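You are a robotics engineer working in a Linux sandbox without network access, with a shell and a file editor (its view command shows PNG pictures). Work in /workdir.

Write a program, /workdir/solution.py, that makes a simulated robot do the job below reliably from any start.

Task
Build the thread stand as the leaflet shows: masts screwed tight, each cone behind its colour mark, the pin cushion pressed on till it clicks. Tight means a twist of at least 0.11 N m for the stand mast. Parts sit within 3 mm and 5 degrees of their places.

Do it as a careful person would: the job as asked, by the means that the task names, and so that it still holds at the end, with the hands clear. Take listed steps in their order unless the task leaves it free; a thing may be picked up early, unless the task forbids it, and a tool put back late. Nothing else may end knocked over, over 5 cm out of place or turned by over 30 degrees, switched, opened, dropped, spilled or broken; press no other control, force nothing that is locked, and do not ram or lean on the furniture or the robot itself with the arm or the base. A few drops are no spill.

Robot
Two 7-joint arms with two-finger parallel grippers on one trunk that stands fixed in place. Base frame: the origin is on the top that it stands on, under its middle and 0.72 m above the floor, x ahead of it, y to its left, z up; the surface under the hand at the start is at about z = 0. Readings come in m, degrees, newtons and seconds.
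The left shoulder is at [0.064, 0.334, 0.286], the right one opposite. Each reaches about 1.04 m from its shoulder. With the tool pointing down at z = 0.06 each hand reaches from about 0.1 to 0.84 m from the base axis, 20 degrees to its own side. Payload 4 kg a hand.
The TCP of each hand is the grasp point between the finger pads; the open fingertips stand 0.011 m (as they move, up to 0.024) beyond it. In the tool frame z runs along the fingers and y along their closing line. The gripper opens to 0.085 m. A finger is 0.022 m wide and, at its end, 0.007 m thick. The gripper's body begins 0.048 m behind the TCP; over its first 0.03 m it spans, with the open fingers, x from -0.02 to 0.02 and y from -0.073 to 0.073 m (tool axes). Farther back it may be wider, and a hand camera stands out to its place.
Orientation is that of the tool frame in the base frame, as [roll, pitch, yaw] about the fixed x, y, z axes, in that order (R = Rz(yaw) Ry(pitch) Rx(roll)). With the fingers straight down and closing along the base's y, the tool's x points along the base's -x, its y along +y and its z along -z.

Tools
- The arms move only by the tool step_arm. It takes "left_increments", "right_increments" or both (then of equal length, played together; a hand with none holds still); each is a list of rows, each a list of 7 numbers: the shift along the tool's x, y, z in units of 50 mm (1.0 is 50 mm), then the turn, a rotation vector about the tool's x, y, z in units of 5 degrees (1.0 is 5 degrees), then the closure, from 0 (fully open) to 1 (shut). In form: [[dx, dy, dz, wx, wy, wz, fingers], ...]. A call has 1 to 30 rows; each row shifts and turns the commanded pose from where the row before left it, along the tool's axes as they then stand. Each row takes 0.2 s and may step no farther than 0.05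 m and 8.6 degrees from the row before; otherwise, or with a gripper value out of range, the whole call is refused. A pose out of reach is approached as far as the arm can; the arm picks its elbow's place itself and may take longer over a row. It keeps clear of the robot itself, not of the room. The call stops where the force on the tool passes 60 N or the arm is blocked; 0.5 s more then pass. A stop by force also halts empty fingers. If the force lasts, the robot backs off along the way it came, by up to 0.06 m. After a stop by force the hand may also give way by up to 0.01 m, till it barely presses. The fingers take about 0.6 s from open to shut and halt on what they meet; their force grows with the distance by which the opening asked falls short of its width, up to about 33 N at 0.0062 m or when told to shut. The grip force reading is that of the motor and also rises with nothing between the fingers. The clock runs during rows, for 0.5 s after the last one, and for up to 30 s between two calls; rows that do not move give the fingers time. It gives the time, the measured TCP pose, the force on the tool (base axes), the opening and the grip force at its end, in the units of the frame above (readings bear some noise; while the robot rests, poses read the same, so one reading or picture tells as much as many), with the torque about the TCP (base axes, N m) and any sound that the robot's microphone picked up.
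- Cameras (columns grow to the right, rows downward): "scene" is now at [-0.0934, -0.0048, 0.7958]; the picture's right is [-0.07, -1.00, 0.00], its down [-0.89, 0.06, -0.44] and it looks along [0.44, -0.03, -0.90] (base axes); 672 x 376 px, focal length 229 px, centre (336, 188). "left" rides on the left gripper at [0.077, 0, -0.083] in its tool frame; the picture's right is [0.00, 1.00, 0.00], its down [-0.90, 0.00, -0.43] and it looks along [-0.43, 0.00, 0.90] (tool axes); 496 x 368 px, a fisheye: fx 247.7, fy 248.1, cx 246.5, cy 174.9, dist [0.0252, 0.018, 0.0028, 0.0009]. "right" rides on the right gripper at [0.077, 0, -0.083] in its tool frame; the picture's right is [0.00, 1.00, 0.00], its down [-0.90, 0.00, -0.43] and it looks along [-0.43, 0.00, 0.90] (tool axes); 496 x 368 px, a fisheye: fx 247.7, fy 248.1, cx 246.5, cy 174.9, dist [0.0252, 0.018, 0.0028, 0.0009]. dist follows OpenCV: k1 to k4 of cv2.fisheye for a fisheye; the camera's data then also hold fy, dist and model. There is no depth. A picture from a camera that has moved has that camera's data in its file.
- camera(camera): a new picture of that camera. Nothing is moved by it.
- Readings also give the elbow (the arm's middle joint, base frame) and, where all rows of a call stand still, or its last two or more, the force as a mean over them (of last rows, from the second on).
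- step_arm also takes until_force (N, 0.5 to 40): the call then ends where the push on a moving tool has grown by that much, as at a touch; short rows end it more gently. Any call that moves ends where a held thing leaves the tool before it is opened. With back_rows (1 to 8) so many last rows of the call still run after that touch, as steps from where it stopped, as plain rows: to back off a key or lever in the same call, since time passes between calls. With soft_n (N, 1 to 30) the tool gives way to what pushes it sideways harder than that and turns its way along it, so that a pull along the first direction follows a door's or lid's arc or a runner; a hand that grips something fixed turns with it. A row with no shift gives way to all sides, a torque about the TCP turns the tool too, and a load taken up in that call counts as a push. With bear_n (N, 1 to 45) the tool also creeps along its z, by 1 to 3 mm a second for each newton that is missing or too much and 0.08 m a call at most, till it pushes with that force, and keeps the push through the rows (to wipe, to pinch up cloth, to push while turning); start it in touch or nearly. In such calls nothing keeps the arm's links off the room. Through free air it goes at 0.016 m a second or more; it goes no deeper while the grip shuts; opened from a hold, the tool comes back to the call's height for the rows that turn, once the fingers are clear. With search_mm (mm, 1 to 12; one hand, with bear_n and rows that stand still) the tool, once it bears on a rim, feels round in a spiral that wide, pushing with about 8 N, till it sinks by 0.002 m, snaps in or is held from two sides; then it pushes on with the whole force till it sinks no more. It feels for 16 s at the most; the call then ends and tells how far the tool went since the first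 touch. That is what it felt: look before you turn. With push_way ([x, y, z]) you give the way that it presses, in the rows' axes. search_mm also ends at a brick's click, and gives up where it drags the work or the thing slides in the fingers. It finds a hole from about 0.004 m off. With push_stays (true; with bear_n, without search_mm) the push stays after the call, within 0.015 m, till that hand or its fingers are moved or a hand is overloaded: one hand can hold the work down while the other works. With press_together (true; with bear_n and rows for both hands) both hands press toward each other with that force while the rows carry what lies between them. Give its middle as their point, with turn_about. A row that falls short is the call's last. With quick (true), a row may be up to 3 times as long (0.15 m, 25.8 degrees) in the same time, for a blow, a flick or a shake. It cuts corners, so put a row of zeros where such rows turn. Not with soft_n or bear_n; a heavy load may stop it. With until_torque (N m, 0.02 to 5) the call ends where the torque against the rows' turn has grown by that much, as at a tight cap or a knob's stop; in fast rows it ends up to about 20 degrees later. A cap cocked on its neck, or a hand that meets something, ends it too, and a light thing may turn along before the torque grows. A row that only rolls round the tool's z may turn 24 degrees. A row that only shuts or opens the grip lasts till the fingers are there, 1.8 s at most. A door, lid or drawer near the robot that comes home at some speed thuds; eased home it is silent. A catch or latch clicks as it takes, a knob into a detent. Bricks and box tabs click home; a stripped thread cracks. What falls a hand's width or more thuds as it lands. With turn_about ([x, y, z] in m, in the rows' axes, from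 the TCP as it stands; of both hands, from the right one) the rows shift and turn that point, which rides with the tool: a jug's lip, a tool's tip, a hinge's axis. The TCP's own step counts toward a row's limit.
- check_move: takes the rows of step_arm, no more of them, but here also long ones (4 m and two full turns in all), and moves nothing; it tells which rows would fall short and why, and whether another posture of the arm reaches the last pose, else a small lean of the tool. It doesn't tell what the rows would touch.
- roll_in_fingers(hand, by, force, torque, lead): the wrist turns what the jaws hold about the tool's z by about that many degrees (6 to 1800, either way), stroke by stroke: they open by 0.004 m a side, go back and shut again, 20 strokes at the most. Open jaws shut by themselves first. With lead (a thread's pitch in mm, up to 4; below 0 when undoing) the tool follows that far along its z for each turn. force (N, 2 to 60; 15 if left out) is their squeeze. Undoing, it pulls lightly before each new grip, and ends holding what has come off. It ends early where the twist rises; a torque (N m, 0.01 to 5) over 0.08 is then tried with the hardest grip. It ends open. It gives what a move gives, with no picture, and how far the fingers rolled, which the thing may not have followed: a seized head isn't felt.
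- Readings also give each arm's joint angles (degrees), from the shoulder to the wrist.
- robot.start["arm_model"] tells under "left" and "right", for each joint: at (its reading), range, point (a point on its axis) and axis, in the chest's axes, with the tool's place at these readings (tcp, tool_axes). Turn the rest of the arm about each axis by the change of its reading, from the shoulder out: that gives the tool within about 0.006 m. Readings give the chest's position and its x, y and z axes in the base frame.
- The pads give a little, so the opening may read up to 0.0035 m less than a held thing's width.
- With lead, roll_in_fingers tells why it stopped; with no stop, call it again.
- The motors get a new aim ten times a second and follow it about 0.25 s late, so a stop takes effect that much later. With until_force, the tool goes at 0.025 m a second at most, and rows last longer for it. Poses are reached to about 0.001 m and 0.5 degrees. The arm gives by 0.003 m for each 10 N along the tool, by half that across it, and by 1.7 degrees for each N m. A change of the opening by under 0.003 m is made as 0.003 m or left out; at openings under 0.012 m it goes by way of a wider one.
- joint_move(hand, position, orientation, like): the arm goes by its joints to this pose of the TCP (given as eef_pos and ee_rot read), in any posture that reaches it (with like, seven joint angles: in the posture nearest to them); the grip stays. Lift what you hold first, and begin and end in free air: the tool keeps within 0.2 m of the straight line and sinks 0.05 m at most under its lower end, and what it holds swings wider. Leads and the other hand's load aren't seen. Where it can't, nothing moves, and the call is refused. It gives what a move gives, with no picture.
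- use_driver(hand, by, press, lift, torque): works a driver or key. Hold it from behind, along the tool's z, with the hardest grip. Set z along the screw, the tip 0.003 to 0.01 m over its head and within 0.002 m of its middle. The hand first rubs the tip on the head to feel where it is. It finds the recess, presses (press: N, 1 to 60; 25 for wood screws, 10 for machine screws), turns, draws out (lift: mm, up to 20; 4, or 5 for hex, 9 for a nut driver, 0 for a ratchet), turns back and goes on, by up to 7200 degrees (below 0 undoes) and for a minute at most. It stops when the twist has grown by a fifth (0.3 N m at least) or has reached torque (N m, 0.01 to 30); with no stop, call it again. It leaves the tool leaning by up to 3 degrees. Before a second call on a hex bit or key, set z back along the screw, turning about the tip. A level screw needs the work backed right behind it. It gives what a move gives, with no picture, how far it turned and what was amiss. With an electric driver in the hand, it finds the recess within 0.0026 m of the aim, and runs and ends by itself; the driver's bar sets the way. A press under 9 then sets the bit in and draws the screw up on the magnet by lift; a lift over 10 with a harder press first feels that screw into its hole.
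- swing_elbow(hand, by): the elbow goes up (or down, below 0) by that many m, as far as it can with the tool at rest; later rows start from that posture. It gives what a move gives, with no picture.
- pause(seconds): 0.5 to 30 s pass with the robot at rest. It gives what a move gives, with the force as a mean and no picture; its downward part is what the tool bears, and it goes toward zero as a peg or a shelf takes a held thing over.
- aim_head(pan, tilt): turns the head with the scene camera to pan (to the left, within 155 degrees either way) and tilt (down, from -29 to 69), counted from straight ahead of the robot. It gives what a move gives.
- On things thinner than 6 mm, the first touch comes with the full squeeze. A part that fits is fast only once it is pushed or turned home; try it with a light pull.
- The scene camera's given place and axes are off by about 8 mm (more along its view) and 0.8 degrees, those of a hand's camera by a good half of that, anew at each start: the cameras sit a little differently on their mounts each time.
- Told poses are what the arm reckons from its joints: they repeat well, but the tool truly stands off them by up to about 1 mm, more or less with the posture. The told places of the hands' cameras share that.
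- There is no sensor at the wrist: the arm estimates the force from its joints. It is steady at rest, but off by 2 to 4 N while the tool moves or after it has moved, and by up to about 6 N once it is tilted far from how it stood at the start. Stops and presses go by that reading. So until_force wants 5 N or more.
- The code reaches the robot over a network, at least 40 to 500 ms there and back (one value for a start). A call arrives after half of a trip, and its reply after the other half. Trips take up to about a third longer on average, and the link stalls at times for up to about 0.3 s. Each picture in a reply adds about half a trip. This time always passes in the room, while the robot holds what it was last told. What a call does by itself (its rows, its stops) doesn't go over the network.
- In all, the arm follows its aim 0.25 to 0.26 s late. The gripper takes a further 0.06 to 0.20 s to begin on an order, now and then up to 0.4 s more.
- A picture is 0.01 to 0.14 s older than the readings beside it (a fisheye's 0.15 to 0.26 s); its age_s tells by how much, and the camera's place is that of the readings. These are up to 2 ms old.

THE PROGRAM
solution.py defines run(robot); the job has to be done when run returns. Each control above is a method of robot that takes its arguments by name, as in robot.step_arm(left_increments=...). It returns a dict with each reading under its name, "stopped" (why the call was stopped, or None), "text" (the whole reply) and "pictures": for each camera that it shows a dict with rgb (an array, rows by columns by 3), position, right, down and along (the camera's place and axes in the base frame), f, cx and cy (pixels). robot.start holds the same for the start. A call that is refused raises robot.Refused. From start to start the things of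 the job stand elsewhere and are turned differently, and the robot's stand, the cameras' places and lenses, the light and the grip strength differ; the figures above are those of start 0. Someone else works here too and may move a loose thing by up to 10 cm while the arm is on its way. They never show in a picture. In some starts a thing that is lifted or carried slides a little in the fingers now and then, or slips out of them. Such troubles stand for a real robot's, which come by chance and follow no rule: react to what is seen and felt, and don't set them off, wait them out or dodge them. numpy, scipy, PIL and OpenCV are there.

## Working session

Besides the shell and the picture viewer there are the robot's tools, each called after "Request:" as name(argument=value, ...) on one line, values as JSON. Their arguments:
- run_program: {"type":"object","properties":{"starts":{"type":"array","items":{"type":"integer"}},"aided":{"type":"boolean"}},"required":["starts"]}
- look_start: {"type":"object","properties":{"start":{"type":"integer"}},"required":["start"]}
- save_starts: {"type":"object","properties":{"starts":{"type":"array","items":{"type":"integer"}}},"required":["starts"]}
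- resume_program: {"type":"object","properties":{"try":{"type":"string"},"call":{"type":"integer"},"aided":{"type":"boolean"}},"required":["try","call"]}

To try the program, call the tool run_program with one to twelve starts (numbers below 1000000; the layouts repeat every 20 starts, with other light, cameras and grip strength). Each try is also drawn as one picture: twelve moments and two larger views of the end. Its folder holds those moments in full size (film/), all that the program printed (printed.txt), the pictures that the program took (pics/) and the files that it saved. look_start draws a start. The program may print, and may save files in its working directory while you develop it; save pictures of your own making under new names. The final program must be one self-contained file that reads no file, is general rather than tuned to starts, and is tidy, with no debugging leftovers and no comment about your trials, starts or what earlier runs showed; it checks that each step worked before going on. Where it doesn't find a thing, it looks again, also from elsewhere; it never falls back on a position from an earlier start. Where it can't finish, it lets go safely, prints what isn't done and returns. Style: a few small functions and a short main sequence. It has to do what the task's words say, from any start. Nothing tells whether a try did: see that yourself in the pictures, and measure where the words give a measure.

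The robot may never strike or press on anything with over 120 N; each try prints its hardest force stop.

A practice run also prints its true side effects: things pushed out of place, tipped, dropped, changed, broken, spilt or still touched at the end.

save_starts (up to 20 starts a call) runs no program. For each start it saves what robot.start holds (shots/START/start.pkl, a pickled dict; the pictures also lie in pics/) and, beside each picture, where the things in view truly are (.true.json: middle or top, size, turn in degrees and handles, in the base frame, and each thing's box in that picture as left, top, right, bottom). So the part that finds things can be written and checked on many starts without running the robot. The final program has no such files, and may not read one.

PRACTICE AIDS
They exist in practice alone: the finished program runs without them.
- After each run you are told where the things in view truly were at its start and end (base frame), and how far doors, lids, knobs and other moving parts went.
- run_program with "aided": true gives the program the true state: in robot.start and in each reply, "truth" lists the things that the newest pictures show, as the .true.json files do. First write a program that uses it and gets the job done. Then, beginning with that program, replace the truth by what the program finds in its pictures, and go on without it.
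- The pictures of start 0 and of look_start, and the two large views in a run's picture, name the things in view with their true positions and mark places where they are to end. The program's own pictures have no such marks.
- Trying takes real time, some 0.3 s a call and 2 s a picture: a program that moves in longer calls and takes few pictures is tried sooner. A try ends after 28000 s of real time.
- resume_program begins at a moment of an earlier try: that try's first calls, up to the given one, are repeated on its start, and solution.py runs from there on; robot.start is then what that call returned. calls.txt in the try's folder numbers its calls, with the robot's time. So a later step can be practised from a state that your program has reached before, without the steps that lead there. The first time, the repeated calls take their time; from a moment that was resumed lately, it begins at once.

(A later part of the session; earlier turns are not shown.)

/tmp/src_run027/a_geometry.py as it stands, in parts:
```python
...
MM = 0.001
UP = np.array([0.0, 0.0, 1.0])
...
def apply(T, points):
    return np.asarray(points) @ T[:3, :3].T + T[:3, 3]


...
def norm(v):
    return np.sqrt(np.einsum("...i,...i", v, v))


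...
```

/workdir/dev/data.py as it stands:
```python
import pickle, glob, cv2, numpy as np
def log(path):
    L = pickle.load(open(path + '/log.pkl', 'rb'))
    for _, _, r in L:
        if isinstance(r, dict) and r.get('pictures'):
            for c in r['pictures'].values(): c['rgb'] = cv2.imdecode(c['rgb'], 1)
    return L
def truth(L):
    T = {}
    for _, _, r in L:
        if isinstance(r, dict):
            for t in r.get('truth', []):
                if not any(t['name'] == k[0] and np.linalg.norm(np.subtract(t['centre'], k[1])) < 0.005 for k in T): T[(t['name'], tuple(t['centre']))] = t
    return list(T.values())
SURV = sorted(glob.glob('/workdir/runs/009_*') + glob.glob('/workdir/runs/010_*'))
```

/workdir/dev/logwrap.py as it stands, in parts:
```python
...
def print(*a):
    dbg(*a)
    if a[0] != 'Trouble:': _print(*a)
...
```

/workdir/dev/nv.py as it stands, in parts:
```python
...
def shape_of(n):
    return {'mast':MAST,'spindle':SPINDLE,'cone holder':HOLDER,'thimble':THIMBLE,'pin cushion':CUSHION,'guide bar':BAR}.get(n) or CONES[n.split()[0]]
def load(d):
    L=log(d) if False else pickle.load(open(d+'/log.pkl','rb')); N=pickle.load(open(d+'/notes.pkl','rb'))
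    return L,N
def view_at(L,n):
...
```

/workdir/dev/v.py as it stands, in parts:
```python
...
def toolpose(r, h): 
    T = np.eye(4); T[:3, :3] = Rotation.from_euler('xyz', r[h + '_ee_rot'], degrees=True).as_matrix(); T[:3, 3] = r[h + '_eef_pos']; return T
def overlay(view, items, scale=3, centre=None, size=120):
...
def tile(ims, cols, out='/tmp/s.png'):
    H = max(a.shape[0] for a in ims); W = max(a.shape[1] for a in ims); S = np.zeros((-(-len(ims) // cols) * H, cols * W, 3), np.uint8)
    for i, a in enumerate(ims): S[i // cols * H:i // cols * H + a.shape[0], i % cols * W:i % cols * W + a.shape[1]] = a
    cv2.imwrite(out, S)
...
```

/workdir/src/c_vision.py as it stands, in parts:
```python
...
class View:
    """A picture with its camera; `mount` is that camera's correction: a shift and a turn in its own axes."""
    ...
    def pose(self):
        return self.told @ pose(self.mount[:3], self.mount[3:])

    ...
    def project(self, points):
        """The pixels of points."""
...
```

```bash
cd /workdir && cat src/e_table.py
```

```text
# ---------------------------------------------------------------- the parts and the table

class Part:
    """A part of the stand: its seat on the base, how deep it goes on, and where it is gripped (all in mm).

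    A hold is a width and the height of the fingertips. The first one serves to seat it, the others only to free it.
    `T` is its pose while it is loose and known, and `trace` a point near which to look for it once it is lost.
    """

    def __init__(self, name, shape, seat, depth, *holds):
        self.name, self.shape, self.seat = name, shape, pose(np.array(seat) * MM)
        self.depth, self.holds = depth * MM, np.array(holds) * MM
        self.spins = range(0, 360, 180 if shape is BAR else 10)
        self.T, self.trace, self.racked = None, None, shape is SPINDLE
        self.doubted = self.placed = self.done = False

    @property
    def looks(self):
        """The shape that shows of it."""
        return SUNK_SPINDLE if self.shape is SPINDLE and (self.racked or self.placed) else self.shape

    def grasp(self, lean=0, hold=0, spare=18 * MM):
        """A grasp on it that leans about the line along which the fingers close."""
        width, low = self.holds[hold]
        sin, cos = abs(np.sin(np.radians(lean))), abs(np.cos(np.radians(lean)))
        tool = pose((low + 0.011 * sin + 0.008 * cos) * UP, (0, lean, 0)) @ DOWN
        effort = (min(abs(lean), 60) / 25) ** 2 + 2 * bool(hold) + 4 * (spare < 0.01)
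        effort += np.inf if self.shape is HOLDER and abs(lean) > 90 and not hold else 0
        seating = min(lean / 10 + 2, 0) ** 2 + max(lean / 5 - 2, 0) if -35 < lean < 25 and not hold else np.inf
        return Grasp(tool @ pose((0.008 - fingertip(width)) * UP), width, width + spare, effort, seating)

    def grasps(self, most):
        return [self.grasp(lean) for lean in range(-most, most + 1, 10)]

    def cramped_grasps(self):
        """Further grasps for a part close to others: elsewhere on it, opened less, end to end, with the pads' edges."""
        holds, spares, length = range(len(self.holds)), (18 * MM, 7 * MM), self.shape.height
        across = [self.grasp(0, *way) for way in itertools.product(holds, spares)]
        for side, spare in itertools.product((-90, 90) if length < 0.8 * STROKE else (), spares):
            tool = pose(length / 2 * UP, (side, 0, 0)) @ pose((0.008 - fingertip(length)) * UP)
            across.append(Grasp(tool, length, length + spare, 14))
        return ([self.grasp(*way) for way in itertools.product((-120, -90, -60, 60, 90, 120), holds, spares)]
                + [Grasp(grasp.tool @ pose((shift * MM, 0, 0)), grasp.width, grasp.gape, grasp.effort + abs(shift))
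                   for grasp in across for shift in (0, -8, 8)])

    def spun(self, T, like):
        """One of its poses, turned about its axis to come nearest to another."""
        M = T[:3, :3].T @ like[:3, :3]
        spin = np.degrees(np.arctan2(M[1, 0] - M[0, 1], M[0, 0] + M[1, 1]))
        return T @ yawed(180 * round(spin / 180) if self.shape is BAR else spin)

    def twins(self, T):
        """The poses that it takes for this one: a spindle's two ends are alike."""
        return [T, T @ pose(SPINDLE.height * UP, (180, 0, 0))] if self.shape is SPINDLE else [T]


def parts_list(marks):
    """The parts in the leaflet's order, given the colours of the marks."""
    return ([Part("mast", MAST, (x, 60, 24), 7, (22, 92), (11, 65), (11, 35), (25, 0)) for x in (-120, 120)]
            + [Part("spindle", SPINDLE, (x, 0, 6), 14, (8, 33), (8, 19), (8, 38), (8, 48)) for x in HOLES]
            + [Part("cone holder", HOLDER, (x, 0, 20), 46, (21, 9), (46, -8)) for x in HOLES]
            + [Part("thimble", THIMBLE, (72, -58, 20), 16, (18, 5), (18, -6))]
            + [Part("pin cushion", CUSHION, (-72, -58, 20), 10, (37, 6))]
            + [Part(f"{mark} cone", CONES[mark], (x, 0, 25), 41, (38.5, 31), (43, 8), (36, 47))
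               for x, mark in zip(HOLES, marks)]
            + [Part("guide bar", BAR, (0, 60, 146), 12, (22, -4))])


BARRED = 1.0  # the height given to cells that no hand may pass over
SURE = 0.35  # the score from which a find needs no closer look


class Table:
    """What stands where. Its methods take `sights` as several lists of views, one for each region."""

    def __init__(self, arms):
        self.base, self.parts, self.trays, self.misses = np.eye(4), [], [], []
        self.clutter = np.float32(BARRED * (CELLS[..., 0] > 0.625))
        for column in [arm.shoulder for arm in arms] + [np.zeros(3)]:
            self.clutter[distance_from(column) < 0.055] = BARRED

    def where(self, part):
        return self.base @ part.seat if part.placed else part.T

    def covered(self, part):
        """Whether a later part sits over this one."""
        return part.placed and any(other.placed and norm((other.seat - part.seat)[:2, 3]) < MM
                                   for other in self.parts[self.parts.index(part) + 1:])

    def things(self, but=None):
        """Shapes and poses of the things about, without one part and those that it is stacked with."""
        own = None if but is None else self.where(but)
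        things = [(part.shape, self.where(part)) for part in self.parts if part is not but]
        things = [(shape, T) for shape, T in things
                  if T is not None and (own is None or lies(own) or norm((T - own)[:2, 3]) > 0.01)]
        return [(shape, tray @ place) for tray in self.trays[:1] for shape, place in FITTINGS] + things

    # -------- maps

    def floor(self):
        return relief([(TRAY, tray) for tray in self.trays] + [(BASE, self.base)])

    def heights(self, but=None):
        return np.maximum(relief(self.things(but)), self.clutter)

    def obstacles(self, but=None):
        """The heights of the things about, with the pegs on the base and on the cones' tray."""
        pegs = [self.base @ part.seat for part in self.parts if part.shape in (MAST, THIMBLE, CUSHION)]
        pegs += [tray @ dowel for tray in self.trays[1:] for dowel in DOWELS]
        return np.maximum(self.heights(but), relief([(PEG, T) for T in pegs]))

    def airspace(self):
        """The heights to pass over, with room to spare round the things on the table."""
        heights = np.maximum(self.obstacles(), self.floor())
        return np.maximum(heights, cv2.dilate(heights * (heights < BARRED), disc(0.015)))

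    def layers(self, part):
        """The height maps that a loose part may rest on, each with the zone where it may."""
        floor, heights = self.floor(), self.heights(but=part)
        free = cv2.dilate(heights, disc(CELL)) == 0
        if part.shape is BAR:
            aloft = [(FLAT + z, heights < z + 0.02) for z in (0.035, 0.06, 0.091)]
            return [(floor + BLOCK.height, free), (floor, free)] + aloft
        return [(floor, free), (np.maximum(floor, heights), ~free & (heights < floor + 0.016))]

    def odds(self, shape):
        """How far to believe in a shape at each cell: less wherever it was missed."""
        odds = FLAT + 1
        for other, point in self.misses:
            odds[distance_from(point) < 0.025] *= 0.6 if other is shape else 1
        return odds

    def trust(self, part):
        """The odds for a loose part at the place where it is thought to be."""
        return self.odds(part.shape)[cells_of(core_of(part.shape, part.T))]

    def spots(self, shape):
        """Poses in which a shape can be put down, upright, tipped or lying, at free places all over the table."""
        floor, heights = self.floor(), self.obstacles()
        flat = (heights == 0) & (cv2.dilate(floor, disc(CELL)) == floor) & (floor < BASE.height / 2)
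        room = CELL * np.minimum(2 * ndimage.distance_transform_edt(flat), ndimage.distance_transform_edt(heights == 0))
        surface = (CELLS + floor[..., None] * UP).reshape(-1, 3)
        places = [surface[np.argmax(room.clip(0, 0.08) - 0.3 * distance_from(aim))]
                  for aim in grid((0.25, 0.42), (-0.24, -0.08, 0.08, 0.24))]
        poses = [pose(place) @ stance for place in places for stance in shape.stances]
        heights = cv2.dilate(np.maximum(heights, floor), disc(0.005))
        return [T for T in poses if sunk(apply(T, shape.points), heights) < MM]

    # -------- taking in what the views show

    def pieces(self, but=None):
        return [apply(T, piece) for shape, T in self.things(but) for piece in shape.pieces]

    def unhidden(self, view):
        """A view without what the things about hide."""
        return view.behind(self.pieces())

    def facing(self, views, part, T):
        """These views without what hides a part at a pose: things nearer than it that rise above its foot."""
        core, foot = core_of(part.shape, T), apply(T, part.looks.points)[:, 2].min()
        pieces = [piece for piece in self.pieces(but=part) if piece[:, 2].max() > foot + 2 * MM]
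        return [view.behind([piece for piece in pieces if norm(piece.mean(0) - view.eye) < norm(core - view.eye)])
                for view in views]

    def furnish(self, scene, close, wide):
        """Takes in the trays, the clutter, and the marks that tell the order of the cones."""
        self.trays = [find_tray(wide[0], 1, SUNK_SPINDLE, SLOTS), find_tray(wide[1], -1, MAST, DOWELS)]
        self.clutter = np.maximum(self.clutter, clutter([scene] + sum(close + wide, []), self.floor()))
        self.parts = parts_list(read_marks(sum(close, []), self.base))

    def refurnish(self, close, wide):
        """Finds the base and the trays again."""
        self.base = find_again("base", BASE, self.base, sum(close, []))
        dbg('base', self.base[:2, 3], agreement(BASE, self.base, sum(close, [])).round(2))
        for side, (was, views) in enumerate(zip(self.trays, wide)):
            now = find_again("tray", TRAY, was, views)
            dbg('base tray', side, ((now - was)[:2, 3] / MM).round(1), turn_of(now).round(1)[2], agreement(TRAY, now, views).round(2))
            if norm(apply(now - was, TRAY.points)).max() > 3 * MM:
                self.carry(was, now)
                self.trays[side] = now
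        self.clutter[(self.floor() > 0) & (self.clutter < BARRED)] = 0

    def carry(self, was, now):
        """Takes the loose parts along that stood on a tray which has been moved."""
        self.misses, ground = [], relief([(TRAY, was)])
        for part in self.parts:
            if part.T is not None and not part.placed and ground[cells_of(middle_of(part.shape, part.T))]:
                part.T = now @ inverse(was) @ part.T

    def seek_racked(self, part, slot, sights):
        """Looks for a spindle in its slot of the rack; if it is not there, it counts as loose from then on."""
        sights = [self.facing(views, part, slot) for views in sights]
        score, views = max(((agreement(part.looks, slot, views, NUDGES).max(), views) for views in sights), key=rating)
        dbg('   slot', round(score, 2), slot[:2, 3].round(3))
        part.racked = score * self.odds(SPINDLE)[cells_of(slot[:3, 3])] > 0.12
        part.T = refine(part.looks, slot, views) if part.racked else None

    def seek(self, part, sights):
        """Looks for a loose part in one region after another; places far from its trace count for less."""
        odds, best = self.odds(part.shape), (0.04, None)
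        if part.trace is not None:
            odds /= 1 + (distance_from(part.trace) / 0.22) ** 4
        own_side_first = sights if part.shape in (BAR, HOLDER, SPINDLE) else sights[::-1]
        sights = [[self.unhidden(view) for view in views] for views in own_side_first]
        for (floor, zone), views in itertools.product(self.layers(part), sights):
            if best[0] < SURE:
                best = max(best, find(part.shape, views, floor, zone * odds), key=rating)
        part.T, part.doubted = best[1], part.doubted or best[0] < SURE
        dbg('found', part.name, round(best[0], 2), *([] if part.T is None else [middle_of(part.shape, part.T).round(4), tilt_of(part.T[:3, 2]).round()]))

    def locate(self, part, views):
        """The pose of a loose part in close views, whether it rests flat or leans on something, and its score."""
        shape, middle, views = part.shape, middle_of(part.shape, part.T), self.facing(views, part, part.T)
        lows = cv2.erode(self.floor(), disc(CELL))
        tops = cv2.dilate(np.maximum(self.floor(), self.obstacles(part)), disc(CELL))
        found = [(0.85 * agreement(shape, T, views)[0] * borne(shape, T, lows, tops), T)
                 for T in leanings(shape, middle, views)]
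        found += [find(shape, views, floor, zone & (distance_from(middle) < 0.03), 1)
                  for floor, zone in self.layers(part)]
        T = max(found, key=rating)[1]
        rise = np.clip(sunk(apply(T, shape.points), lows), 0, 3 * MM) if shape is SPINDLE else 0
        return lifted(T, rise), outlined(shape, T, views)

    def forget(self, part):
        """Has a part looked for anew, first of all near where it was last known to be."""
        part.trace = self.where(part)[:3, 3] if part.trace is None else part.trace
        part.T, part.placed, part.done = None, False, False

    def miss(self, part, why):
        """Notes that a part is not to be had where it was thought to be, and gives the trouble to raise."""
        self.misses.append((part.shape, core_of(part.shape, part.T)))
        self.forget(part)
        return Trouble(why)

    def recheck(self, part, sights):
        """Forgets a part's place if no views show it there; one that was being set may have stuck on its way down."""
        T, unsure = self.where(part), part.placed and not part.done and part.shape is not MAST
        moves = grid(*[(-1.5 * MM, 0, 1.5 * MM)] * 2, np.arange(0, unsure * part.depth + MM, 3 * MM))
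        scores = np.max([agreement(part.looks, T, self.facing(views, part, T), moves, unsure) for views in sights], 0)
        dbg('   still', part.name, part.placed, part.done, round(scores.max(), 2), moves[scores.argmax()] / MM)
        if scores.max() < (0.32 if unsure else 0.17):
            self.forget(part)
        elif moves[scores.argmax(), 2] > 4 * MM:
            part.T, part.placed = pose(moves[scores.argmax()]) @ T, False

    def update(self, sights):
        """Checks that each part is where it is thought to be, and looks for those that are not."""
        for part in self.parts:
            fast = part.done and part.shape in (MAST, CUSHION)
            if self.where(part) is not None and not fast and not self.covered(part):
                self.recheck(part, sights)
        for part, slot in zip([part for part in self.parts if part.shape is SPINDLE], SLOTS):
            if part.racked and self.where(part) is None:
                self.seek_racked(part, self.trays[0] @ slot, sights)
        for part in sorted(self.parts, key=lambda part: -part.shape.radius):
            if self.where(part) is None:
                self.seek(part, sights)


def borne(shape, T, lows, tops):
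    """How well a shape could rest at a pose, from 0 to 1: not under the low map, and propped by the top map."""
    points = apply(T, shape.points)
    gaps = points[:, 2] - tops[cells_of(points)]
    props = (points - middle_of(shape, T))[gaps < max(gaps.min(), 0) + 5 * MM, :2] @ T[:2, 2]
    amiss = max(sunk(points, lows), gaps.min(), props.min(), -props.max(), 0)
    return 1 / (1 + (amiss / 0.008) ** 2)


# ---------------------------------------------------------------- choosing grasps

# What it costs if the hand comes nearer to a thing than these margins.
MARGINS = ((0, np.inf), (0.0025, 12), (0.005, 6), (0.01, 3), (0.015, 1), (0.025, 0.4))


class Judge:
    """Rates grasps on a part, by the arm's ease, the hand's room and earlier trouble there."""

    def __init__(self, table, part):
        self.table, self.part, self.seat = table, part, table.base @ part.seat
        self.axis = np.outer(np.arange(0, part.shape.height, MM / 2), UP)
        self.floor, self.heights = cv2.dilate(table.floor(), disc(CELL)), table.obstacles(but=part)
        self.maps = self.zones(self.heights)
        self.seat_maps = self.zones(self.heights * (distance_from(self.seat[:3, 3]) > 0.026))

    def zones(self, heights):
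        """Height maps, each with what it costs to dip under it."""
        return [(cv2.dilate(np.where(heights > 0, heights + margin, -1), disc(margin)), cost)
                for margin, cost in MARGINS] + [(self.floor, np.inf)]

    def raised(self, T, grasp):
        """The tool's pose for a grasp, raised till the fingertips clear the floor."""
        tool = T @ grasp.tool
        return lifted(tool, max(sunk(apply(tool, grasp.tips), self.floor) + MM, 0))

    def grips(self, T, tool, width):
        """Whether the pads still reach the part's axis from a tool pose."""
        x, _, z = apply(inverse(tool) @ T, self.axis).T
        return width > 0 and np.sum((abs(x) < 0.011) & (z < fingertip(width) - MM)) > 5

    def cost(self, arm, T, grasp):
        """The cost of a grasp on the part at this pose."""
        tool = T @ grasp.tool
        cost = max(arm.strain(tool), arm.strain(lifted(tool, 0.12))) + (tool[2, 1] / 0.25) ** 2 + grasp.effort
        if cost == np.inf:
            return cost
        raised = self.raised(T, grasp)
        if raised[2, 3] > tool[2, 3] and not self.grips(T, raised, grasp.width):
            return np.inf
        points = apply(raised, grasp.cloud)
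        cells, maps = cells_of(points), self.seat_maps if norm((T - self.seat)[:2, 3]) < 5 * MM else self.maps
        cost += sum(fine for heights, fine in maps if (heights[cells] > points[:, 2]).any())
        return cost + sum(12 * np.exp(-norm((tool - bad)[:2, 3]) / 0.04 - ((tool - bad)[:3, :3] ** 2).sum())
                          for bad in arm.shunned)

    def best(self, arm, T, grasp):
        """The cost of a grasp on the part at this pose for its best spin, and the part's pose with that spin."""
        if lies(T):
            way = np.arctan2(grasp.tool[1, 2], grasp.tool[0, 2])
            poses = [twin @ yawed(np.degrees(np.arctan2(-twin[2, 1], -twin[2, 0]) - way) + roll)
                     for twin in self.part.twins(T) for roll in (0, -20, 20)]
        else:
            poses = [T @ yawed(spin) for spin in self.part.spins]
        costs = np.array([self.cost(arm, spun, grasp) for spun in poses])
        if len(costs) > 6:
            costs += 0.2 * sum((np.roll(costs, k) - grasp.effort).clip(0, 6) for k in (-1, 1))
        return costs.min(), poses[costs.argmin()]

    def easiest(self, arms, grasp):
        """The arm that best reaches a grasp on the part in its seat, and the part's pose with the best spin."""
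        options = [(arm, *self.best(arm, self.seat, grasp)) for arm in arms]
        arm, cost, T = min(options, key=lambda option: option[1] + 2 * bool(option[0].parked))
        if cost == np.inf:
            raise Trouble(f"no hand has room over the {self.part.name}")
        return arm, T

    def stroke(self, arms):
        """How to turn the part in its seat: the arm, the spin at which each stroke begins, and the stroke's angle."""
        grasp, options = self.part.grasp(), []
        for arm in arms:
            costs = [self.cost(arm, self.seat @ yawed(spin), grasp) for spin in range(0, 360, 10)]
            for first, count in itertools.product(range(36), (12, 9, 6)):
                worst = max(costs[first - k] for k in range(count + 1))
                options.append((worst + 18 / count + bool(arm.parked), arm, yawed(10 * first), 10 * count))
        cost, arm, spin, angle = min(options, key=rating)
        dbg('   screw', arm.name, angle, cost)
        if cost == np.inf:
            raise Trouble(f"no hand has room to turn the {self.part.name}")
        return arm, spin, angle

    def ways(self, arms, grasps):
        """The ways to take the part where it is, the best first: cost, the part's pose, arm and grasp."""
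        return sorted(((*self.best(arm, self.part.T, grasp), arm, grasp) for arm in arms for grasp in grasps
                       if grasp.effort < np.inf), key=rating)

    def hindrance(self, arms):
        """The loose part that is nearest to this one, if the fingers have no room at it."""
        gaps = CELL * ndimage.distance_transform_edt(relief([(self.part.shape, self.part.T)]) == 0)
        others = [other for other in self.table.parts
                  if not (other is self.part or other.T is None or other.placed or other.racked)]
        gap, other = min(((gaps[cells_of(apply(other.T, other.shape.points))].min() - other.shape.height / 2, other)
                          for other in others), key=rating, default=(1, None))
        return other if gap < 0.01 and self.ways(arms, self.part.grasps(140))[0][0] > 20 else None

    def totals(self, ways, stops):
        """What it costs to get the part to its seat, for each stop to put it down at first and each way to take it.

        The first stop is the seat itself; from the others it is taken up again, at most twice.
        """
        places, sides = np.array(stops)[:, :3, 3], np.array([arm.side for _, _, arm, _ in ways])
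        costs = np.array([[self.best(arm, T, grasp)[0] for _, _, arm, grasp in ways] for T in stops])
        costs += np.vstack([[grasp.seating for *_, grasp in ways], np.outer(-15 * places[1:, 1], sides).clip(0)])
        legs = (costs[:, None] + costs).min(-1) + 10 * norm(places[:, None] - places) + 8
        onward = np.minimum(legs[0], (legs + legs[0]).min(1)) + 10 * norm(places - self.part.T[:3, 3])
        onward[0] = 0
        return costs + onward[:, None] + [cost for cost, *_ in ways] + (-15 * self.part.T[1, 3] * sides).clip(0)

    def plan(self, arms, aside):
        """How to take the part: the arm, the part's pose, the grasp, and where to put it down first, if anywhere."""
        part = self.part
        for most, cramped, enough in ((30, False, 9), (140, False, 45), (140, True, np.inf)):
            ways = self.ways(arms, part.grasps(most)) + (self.ways(arms, part.cramped_grasps())[:24] if cramped else [])
            stops = [self.seat] + (self.table.spots(part.shape) if most > 30 else [])
            totals = self.totals(ways, stops)
            totals[0] += np.inf if aside else 0
            if totals.min() < enough:
                stop, way = np.unravel_index(totals.argmin(), totals.shape)
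                _, T, arm, grasp = ways[way]
                dbg('   plan', arm.name, round(tilt_of(-grasp.tool[:3, 2])[1]), 'stop', stop, *np.round([totals.min(), ways[way][0], 0], 1), stops[stop][:3, 3].round(3), tilt_of(stops[stop][:3, 2]).round(), 'w', grasp.width, grasp.gape)
                return arm, T, grasp.moved(inverse(T) @ self.raised(T, grasp)), stops[stop] if stop else None
        return None

    def drag(self, arms):
        """How to draw the part into the open by its top: the arm, the pose of its shut fingers, and the shift."""
        part = self.part
        points, middle = apply(part.T, part.shape.points), middle_of(part.shape, part.T)
        open_ground = np.maximum(self.floor, self.heights) < points[:, 2].min() + 4 * MM
        room = np.sqrt(ndimage.distance_transform_edt(open_ground))
        shift = max(circle(0.03, 0, 24),
                    key=lambda shift: sum(room[cells_of(points + share * shift)].mean() for share in (0.2, 0.6, 1)))
        top = middle[2] + BAR.height / 2 if part.shape is BAR else relief([(part.shape, part.T)])[cells_of(middle)]
        fists, options = [fist(top, lean) for lean in (0, -20, 20)], []
        for arm, shut, off, spin in itertools.product(arms, fists, range(3), range(0, 360, 10)):
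            T = pose(middle * (1, 1, 0) + 0.15 * off * shift) @ yawed(spin)
            options.append((self.cost(arm, T, shut) + self.cost(arm, pose(shift) @ T, shut) + off, arm, T @ shut.tool))
        cost, arm, tool = min(options, key=rating)
        dbg('   plan', arm.name, 0, 'stop', 0, round(cost, 1), (shift / MM).round(), tool[:3, 3].round(3), 'drag')
        if cost == np.inf:
            raise self.table.miss(part, f"no hand can get at the {part.name}")
        return arm, tool, shift

    def viewpoints(self, arms):
        """An arm, and three tool poses from which its camera sees the part closely and from different sides."""
        point, tours = middle_of(self.part.shape, self.part.T), []
        looks = [Grasp(DOWN @ pose((-0.015, 0, -back)), STROKE, STROKE, 25 * back) for back in (0.07, 0.11, 0.16)]
        ways = [(pose(point, tilt) @ yawed(yaw), look, norm(tilt) / 25) for tilt in [0 * UP, *circle(25, 0, 6)]
                for yaw in range(0, 360, 30) for look in looks]
        rays = np.array([apply(T @ look.tool, EYE) - point for T, look, _ in ways])
        hidden = [3 * (sunk(point + np.outer(np.linspace(0.1, 1, 30), ray), self.heights) > 0) for ray in rays]
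        rays /= norm(rays)[:, None]
        for arm in arms:
            costs, total, tools = np.add([self.cost(arm, T, look) + extra for T, look, extra in ways], hidden), 0, []
            for _ in range(3):
                total, (T, look, _) = total + costs.min(), ways[costs.argmin()]
                tools.append(T @ look.tool)
                costs += 8 * np.exp(-(norm(rays - rays[costs.argmin()]) / 0.6) ** 2)
            tours.append((total, arm, tools))
        total, arm, tools = min(tours, key=rating)
        if total == np.inf:
            raise self.table.miss(self.part, f"no hand can look at the {self.part.name}")
        return arm, sorted(tools, key=lambda tool: arm.split(tool)[6])
```

```bash
cd /workdir/dev && cat > t42.py <<'E'
"""held cone: estimate vs truth, and its way down"""
from v import *
from nv import load, view_at
S=pickle.load(open('/tmp/seat.pkl','rb')); cache={}; rows=[]
key=sys.argv[1]
for r in S:
    if r['key']!=key: continue
    if r['d'] not in cache: cache.clear(); cache[r['d']]=load('/workdir/runs/'+r['d'])
    L,N=cache[r['d']]
    n=[n for n in N if n['what']=='align' and n['i']==r['ai']][0]
    ax=np.array([r['x'],r['y']])
    def true(i):
        c=[t for t in L[i][2].get('truth',[]) if t['name']==key and norm(np.array(t['centre'][:2])-r['seat'][:2])<0.012]
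        return c[0] if c else None
    t=true(n['i'])
    if t is None: continue
    H={'twist cone':0.033,'cone holder':0.016}[key]
    mid=apply(n['T'],H*UP)
    e_part=ax@(mid-t['centre'])/MM; ez=(mid-t['centre'])[2]/MM
    e_base=ax@(apply(n['base'],n['seat'][:3,3])-r['seat'])/MM
    tilt=ax@n['T'][:3,2]*57.3
    tl=[ (ax@(toolpose(L[i][2],n['arm'])[:3,3]-n['tool'][:3,3])/MM) for i in range(n['i']+1,r['i']) if L[i][0]=='step_arm']
    print(r['d'],n['arm'][0],n['name'][:5],'lean %5.1f'%r['lean'],'part err',e_part,'%.1f'%ez,'base err',e_base,'est tilt',tilt,'true tilt',t['tilt'],'true off',ax@(np.array(t['centre'])-r['seat'])/MM,'moved',tl[0],tl[1],'end',r['et'])
    rows.append(np.r_[e_part,ez,e_base,tilt,r['et']])
rows=np.array(rows); print(rows.mean(0)); print(rows.std(0))
E
OMP_NUM_THREADS=1 timeout 550 python3 t42.py 'twist cone'
```

```text
018_start7 r red c lean  -9.8 part err [ 0.07 -0.52] -0.4 base err [ 0.42 -0.63] est tilt [-0.6  -0.18] true tilt 1 true off [1.11 0.17] moved [ 0.12 -0.85] [-1.19 -0.76] end [-0.08 -0.59]
018_start7 l cream lean   1.4 part err [-0.8   0.66] -0.2 base err [0.76 0.84] est tilt [ 0.33 -0.13] true tilt 1 true off [1.48 0.56] moved [ 0.22 -0.02] [1.22 0.05] end [3.7  0.32]
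018_start7 r green lean -20.7 part err [-2.22  0.81] -0.6 base err [ 0.97 -0.58] est tilt [-0.68  0.47] true tilt 0 true off [ 2.88 -0.2 ] moved [ 0.57 -0.96] [ 0.42 -0.63] end [ 1.5  -0.49]
018_start8 l blue  lean   8.2 part err [-2.56 -0.1 ] -1.3 base err [-0.37 -0.1 ] est tilt [-0.97  0.33] true tilt 1 true off [1.36 0.26] moved [ 1.19 -0.26] [ 0.87 -0.24] end [ 0.99 -0.66]
018_start8 r cream lean   0.3 part err [-3.09  1.17] 0.8 base err [-1.62  0.33] est tilt [ 0.22 -0.2 ] true tilt 0 true off [ 1.54 -0.94] moved [-0.05 -0.08] [ 0.01 -0.36] end [ 1.54 -0.94]
018_start8 r green lean -11.1 part err [-1.89 -0.14] -0.5 base err [-0.69 -0.6 ] est tilt [ 0.14 -0.16] true tilt 2 true off [ 1.24 -1.37] moved [-0.24  0.95] [-0.19  2.02] end [1.41 0.04]
019_start9 r blue  lean  -8.8 part err [-2.93 -0.74] 0.6 base err [-1.23 -0.73] est tilt [-0.07  0.12] true tilt 1 true off [ 1.47 -0.35] moved [0.1  0.35] [0.4  0.75] end [1.18 0.6 ]
019_start9 r red c lean   1.4 part err [-1.58  0.47] 1.0 base err [-0.97  0.43] est tilt [0.21 0.1 ] true tilt 1 true off [-0.25 -0.42] moved [ 0.34 -0.12] [2.02 0.17] end [1.94 0.01]
019_start9 r cream lean  -0.8 part err [-3.28  0.27] -2.1 base err [-0.45  0.77] est tilt [-2.02 -0.26] true tilt 1 true off [ 1.86 -0.13] moved [2.1  0.02] [1.42 0.55] end [ 1.82 -1.12]
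019_start9 r green lean  -8.7 part err [-2.27  0.72] 0.5 base err [-1.04  0.32] est tilt [-0.15 -0.04] true tilt 1 true off [ 1.51 -0.01] moved [ 0.37 -0.47] [ 0.28 -0.04] end [ 1.51 -0.01]
021_start15 r blue  lean  -9.0 part err [-0.05 -0.34] 1.9 base err [-0.21  1.05] est tilt [-0.04 -0.4 ] true tilt 1 true off [ 1.22 -0.34] moved [-1.85  1.64] [-1.87  1.54] end [-0.58  0.98]
021_start15 r red c lean  -8.6 part err [-1.5  -0.66] -0.8 base err [-0.3 -0.2] est tilt [ 0.2  -0.25] true tilt 1 true off [1.37 0.48] moved [-0.29 -0.12] [0.07 0.99] end [2.13 1.13]
021_start15 r cream lean  -0.1 part err [-1.25  0.26] -0.8 base err [0.59 0.18] est tilt [-0.02 -0.03] true tilt 0 true off [1.46 0.09] moved [ 0.08 -0.12] [-0.74 -0.18] end [1.46 0.09]
021_start15 r green lean  -9.4 part err [-1.43  0.58] -0.8 base err [-0.14  1.06] est tilt [-0.4  -0.36] true tilt 1 true off [0.07 0.23] moved [0.57 0.88] [0.99 0.84] end [0.83 0.88]
021_start16 r blue  lean  -9.9 part err [5.67 1.15] 2.4 base err [-0.52  1.85] est tilt [0.14 0.28] true tilt 8 true off [-6.13  0.05] moved [-0.3   0.04] [0.13 1.09] end [-2.15 -0.43]
021_start16 l red c lean  -9.1 part err [-1.06  0.24] 0.4 base err [1.92 0.62] est tilt [-0.36  0.1 ] true tilt 1 true off [2.24 0.04] moved [1.37 0.65] [0.76 0.49] end [2.24 0.04]
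021_start16 r cream lean  -8.9 part err [0.35 0.52] 0.5 base err [ 0.7  -0.84] est tilt [2.04 0.49] true tilt 1 true off [2.31 0.71] moved [-2.9  -2.24] [-1.93 -1.81] end [1.06 0.05]
021_start16 r green lean  -8.8 part err [-0.14  1.78] 1.1 base err [0.41 1.26] est tilt [ 0.15 -0.01] true tilt 1 true off [ 0.71 -1.28] moved [-0.6   0.92] [0.51 0.69] end [1.   0.11]
022_start18 r blue  lean  -8.9 part err [-2.75 -0.49] -0.4 base err [-1.17 -0.94] est tilt [ 0.24 -0.22] true tilt 1 true off [1.17 0.48] moved [ 0.6  -1.04] [ 0.29 -0.41] end [ 1.74 -0.34]
022_start18 r red c lean   1.1 part err [-2.21 -0.57] 0.1 base err [-0.31 -0.65] est tilt [-0.14 -0.28] true tilt 1 true off [1.39 0.98] moved [ 0.17 -0.99] [ 1.49 -1.2 ] end [2.46 0.06]
022_start18 r cream lean   1.0 part err [-2.18 -0.59] 0.2 base err [-0.48 -0.67] est tilt [-0.11  0.05] true tilt 1 true off [1.42 0.86] moved [ 0.5  -1.35] [ 1.36 -1.36] end [ 3.03 -0.32]
022_start18 r green lean -18.9 part err [-2.98 -0.12] 0.1 base err [-0.66  0.19] est tilt [ 0.85 -0.23] true tilt 1 true off [ 3.29 -0.02] moved [-0.7   0.34] [-0.95  0.48] end [3.04 0.95]
023_start40 r blue  lean  -9.1 part err [-0.86  0.09] 0.3 base err [0.63 0.17] est tilt [0.24 0.15] true tilt 1 true off [1.82 0.21] moved [-0.72  0.47] [-0.6   0.07] end [0.82 0.16]
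023_start40 r red c lean  -9.2 part err [-1.11 -0.5 ] -0.3 base err [ 0.23 -0.5 ] est tilt [ 0.19 -0.13] true tilt 1 true off [ 1.1  -0.14] moved [0.51 0.01] [ 0.63 -0.06] end [2.07 0.09]
023_start40 r cream lean -10.3 part err [-0.18  0.13] 5.0 base err [ 0.06 -0.68] est tilt [2.07 0.12] true tilt 3 true off [ 1.94 -0.18] moved [-2.31 -0.72] [-3.7  -0.54] end [-0.04  0.07]
023_start40 r green lean -19.2 part err [-1.47 -0.06] 0.3 base err [0.02 0.23] est tilt [ 0.72 -0.07] true tilt 0 true off [0.99 0.05] moved [ 0.14 -0.03] [ 0.75 -0.23] end [ 2.37 -0.25]
023_start44 r blue  lean  -9.3 part err [-2.57 -0.41] -0.3 base err [-0.36 -0.95] est tilt [-0.42 -0.28] true tilt 1 true off [ 1.61 -0.32] moved [ 0.46 -0.21] [ 0.46 -0.21] end [ 1.61 -0.32]
023_start44 r red c lean  -9.1 part err [-3.17  0.08] 0.1 base err [-1.23 -0.52] est tilt [ 0.07 -0.  ] true tilt 1 true off [ 0.92 -1.2 ] moved [1.03 0.74] [0.8  0.46] end [ 1.88 -0.91]
023_start44 r cream lean  -8.9 part err [-2.85  0.18] 0.4 base err [-1.16 -0.41] est tilt [ 0.11 -0.02] true tilt 1 true off [ 1.89 -0.63] moved [-0.92  0.  ] [-0.76  0.27] end [1.14 0.56]
023_start44 r green lean  -9.4 part err [-3.5  -0.21] -0.8 base err [-1.25 -1.  ] est tilt [0.07 0.05] true tilt 1 true off [ 2.35 -0.7 ] moved [ 0.18 -0.24] [0. 0.] end [1.75 0.1 ]
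023_start50 r blue  lean  -8.8 part err [-1.45  1.31] -0.8 base err [0.29 0.66] est tilt [-0.02  0.04] true tilt 1 true off [ 1.8 -1.2] moved [ 0.14 -0.01] [0.65 0.15] end [ 2.57 -0.56]
023_start50 r red c lean  -9.2 part err [-1.95  1.49] 0.1 base err [-0.83  0.78] est tilt [0.22 0.03] true tilt 1 true off [ 0.31 -0.18] moved [ 0.2  -0.56] [ 0.49 -0.46] end [1.25 0.16]
023_start50 r cream lean -10.7 part err [-3.02  0.03] -1.3 base err [-0.31  0.97] est tilt [-1.87 -0.23] true tilt 1 true off [0.66 0.64] moved [2.32 0.21] [2.67 0.29] end [ 2.54 -0.05]
023_start50 r green lean  -9.0 part err [-1.59  0.65] -0.2 base err [0.75 0.82] est tilt [-0.19  0.13] true tilt 1 true off [2.01 0.14] moved [ 0.48 -0.14] [-0.31 -0.32] end [ 1.42 -1.14]
023_start53 r blue  lean  -8.4 part err [-0.84 -0.18] 0.1 base err [ 0.12 -0.59] est tilt [0.51 0.16] true tilt 1 true off [0.97 0.7 ] moved [-0.21 -0.3 ] [ 0.89 -0.62] end [0.61 1.63]
023_start53 r red c lean   1.3 part err [-1.83 -0.78] 1.3 base err [-1.04 -0.7 ] est tilt [-0.11  0.26] true tilt 2 true off [ 1.01 -0.64] moved [-0.43  1.49] [0.79 0.82] end [1.5  0.24]
023_start53 r cream lean -11.2 part err [-3.51  0.09] -0.8 base err [-1.06 -0.47] est tilt [-2.39 -0.1 ] true tilt 1 true off [-0.25 -0.42] moved [ 3.78 -0.61] [3.48 0.26] end [ 1.98 -0.23]
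023_start53 r green lean  -9.0 part err [-1.5  -0.98] 0.7 base err [-0.35 -0.65] est tilt [0.09 0.07] true tilt 1 true off [ 1.26 -0.22] moved [-0.09  0.03] [0.41 0.6 ] end [ 1.26 -0.22]
026_start69 r blue  lean  -9.1 part err [-1.91  0.46] 0.6 base err [0.28 0.77] est tilt [ 0.03 -0.08] true tilt 1 true off [1.29 0.32] moved [0.89 0.12] [1.36 0.39] end [2.28 0.46]
026_start69 r red c lean   2.0 part err [-0.23  0.29] 0.2 base err [ 0.77 -0.  ] est tilt [ 0.25 -0.32] true tilt 1 true off [0.37 0.32] moved [ 0.63 -0.65] [ 0.37 -0.47] end [ 0.99 -0.47]
026_start69 r cream lean   1.1 part err [-1.18 -0.5 ] 0.5 base err [ 0.35 -1.  ] est tilt [0.05 0.14] true tilt 1 true off [0.85 0.34] moved [-0.25 -1.19] [ 1.19 -0.35] end [1.85 0.3 ]
026_start69 r green lean  -8.9 part err [-0.69 -0.64] 0.2 base err [ 0.45 -0.23] est tilt [-0.07  0.06] true tilt 1 true off [1.12 0.5 ] moved [ 0.04 -0.22] [ 0.32 -0.25] end [ 1.73 -0.29]
[-1.56  0.12  0.17 -0.19 -0.01 -0.03 -0.02  1.51 -0.01]
[1.53 0.65 1.12 0.76 0.73 0.79 0.21 1.   0.59]
```

```bash
cd /workdir/dev && cat > t43.py <<'E'
from v import *
from nv import load, view_at, shape_of
S=pickle.load(open('/tmp/seat.pkl','rb')); ims=[]
for r in S:
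    if r['key']!='twist cone' or r['d']!=sys.argv[1]: continue
    L,N=load('/workdir/runs/'+r['d'])
    n=[n for n in N if n['what']=='align' and n['i']==r['ai']][0]
    v=view_at(L,n); s=shape_of(n['name'])
    ims.append(overlay(v,[(s,n['T'])],3,apply(n['T'],0.04*UP),200))
tile(ims[:4],2)
E
OMP_NUM_THREADS=1 python3 t43.py 023_start44
```

```text
(no output)
```

View /tmp/s.png

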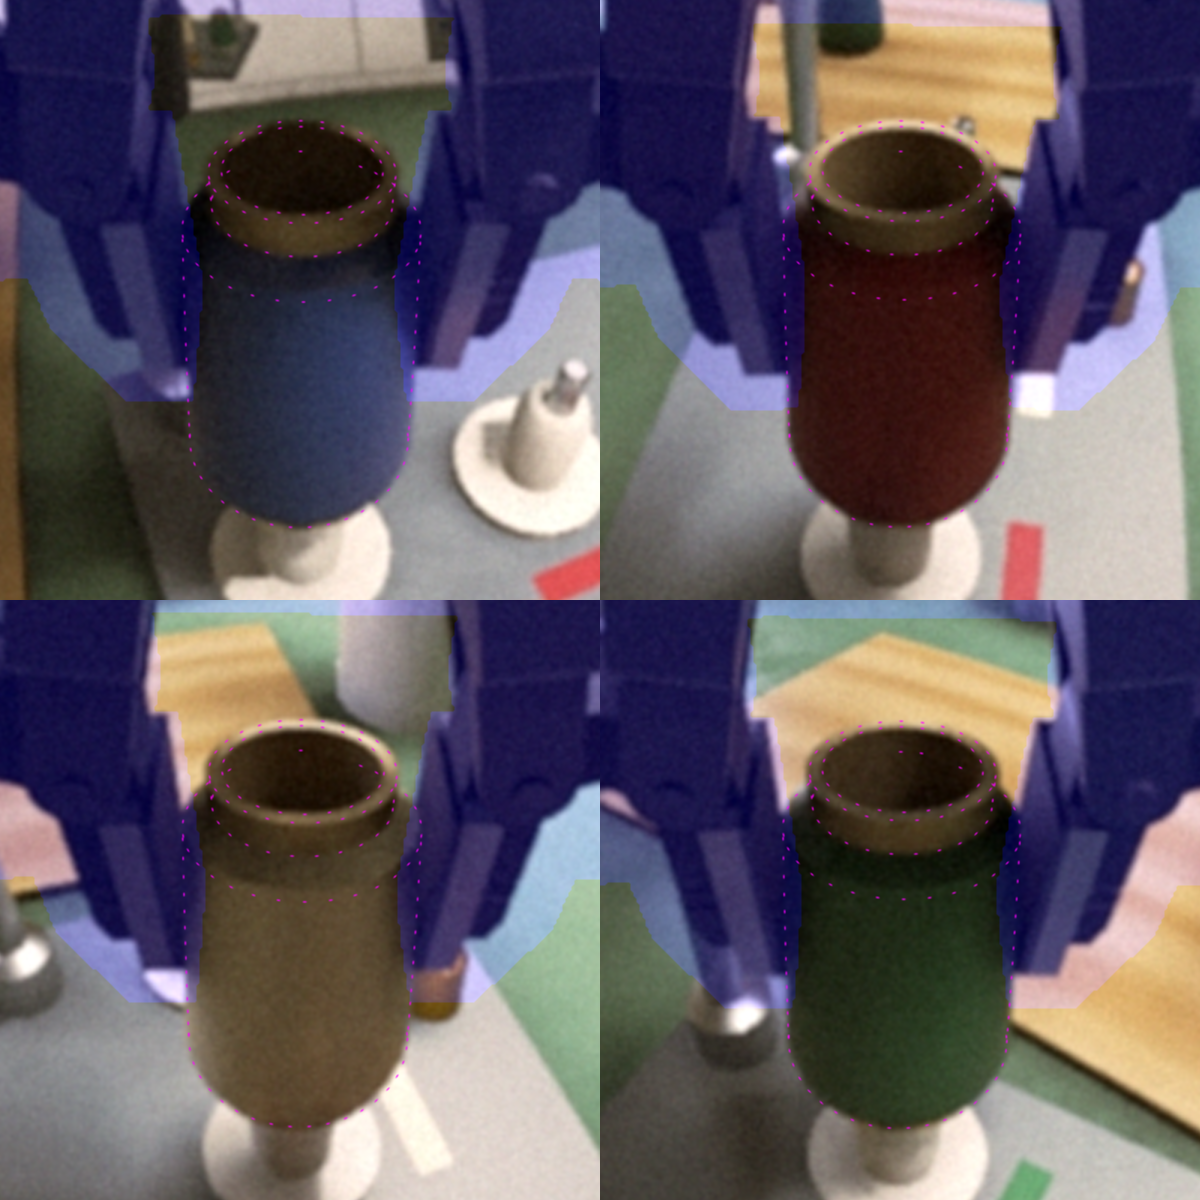

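```bash
cd /workdir/dev && cat > t44.py <<'E'
"""collect cone views with true poses"""
from v import *
from nv import load, view_at, shape_of
S=pickle.load(open('/tmp/seat.pkl','rb')); out=[]; cache={}
KEY={'cone':'twist cone','holder':'cone holder'}[sys.argv[1]]; H={'cone':0.033,'holder':0.016}[sys.argv[1]]
for r in S:
    if r['key']!=KEY: continue
    if r['d'] not in cache: cache.clear(); cache[r['d']]=load('/workdir/runs/'+r['d'])
    L,N=cache[r['d']]
    al=[n for n in N if n['what']=='align' and n['i']==r['ai']][0]
    ns=[n for n in N if n['index']==al['index'] and al['i']-25<n['i']<=r['i']]
    for n in ns:
        if n['what'] not in ('align','check','sharpen'): continue
        v=view_at(L,n); mid=apply(n['T'],H*UP)
        c=[t for t in v.truth if t['name']==KEY and norm(np.array(t['centre'])-mid)<0.012]
        if not c or c[0]['tilt']>1: continue
        off=np.zeros(3) if n['base'] is None else (apply(n['base'],n['seat'][:3,3])-r['seat'])*(1,1,0)
        v.colour=v.odd=v.lines=v.tensor=None
        out.append(dict(d=r['d'],what=n['what'],name=n['name'],pic=v.picture,mount=v.mount,open=np.uint8(v.open),true=np.array(c[0]['centre']),off=off,T=n['T'],tool=n['tool'],x=r['x'],y=r['y'],size=c[0].get('size'),last=n is al,i=n['i']))
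pickle.dump(out,open('/tmp/%s.pkl'%sys.argv[1],'wb')); print(len(out), out[0]['size'], {w:sum(o['what']==w for o in out) for w in ('align','check','sharpen')})
E
OMP_NUM_THREADS=1 python3 t44.py cone; OMP_NUM_THREADS=1 python3 t44.py holder
cat > t45.py <<'E'
from v import *
from nv import shape_of
D=pickle.load(open('/tmp/cone.pkl','rb')); ims=[]
for w in ('align','sharpen','check'):
  for o in [o for o in D if o['what']==w and o['name'].startswith('cream')][2:8:3]:
    v=View(o['pic'],o['mount']); T=pose(o['true']+o['off']-0.033*UP)
    u=v.project(apply(T,0.04*UP)); size=int(0.085/norm(o['true']-v.eye)*248); 
    im=overlay(v,[(shape_of(o['name']),T)],8,apply(T,0.04*UP),size); ims.append(cv2.resize(im,(560,560),interpolation=cv2.INTER_AREA))
tile(ims,3)
E
python3 t45.py
```

```text
162 [0.044, 0.044, 0.066] {'align': 79, 'check': 42, 'sharpen': 41}
148 [0.046, 0.046, 0.032] {'align': 78, 'check': 38, 'sharpen': 32}
```

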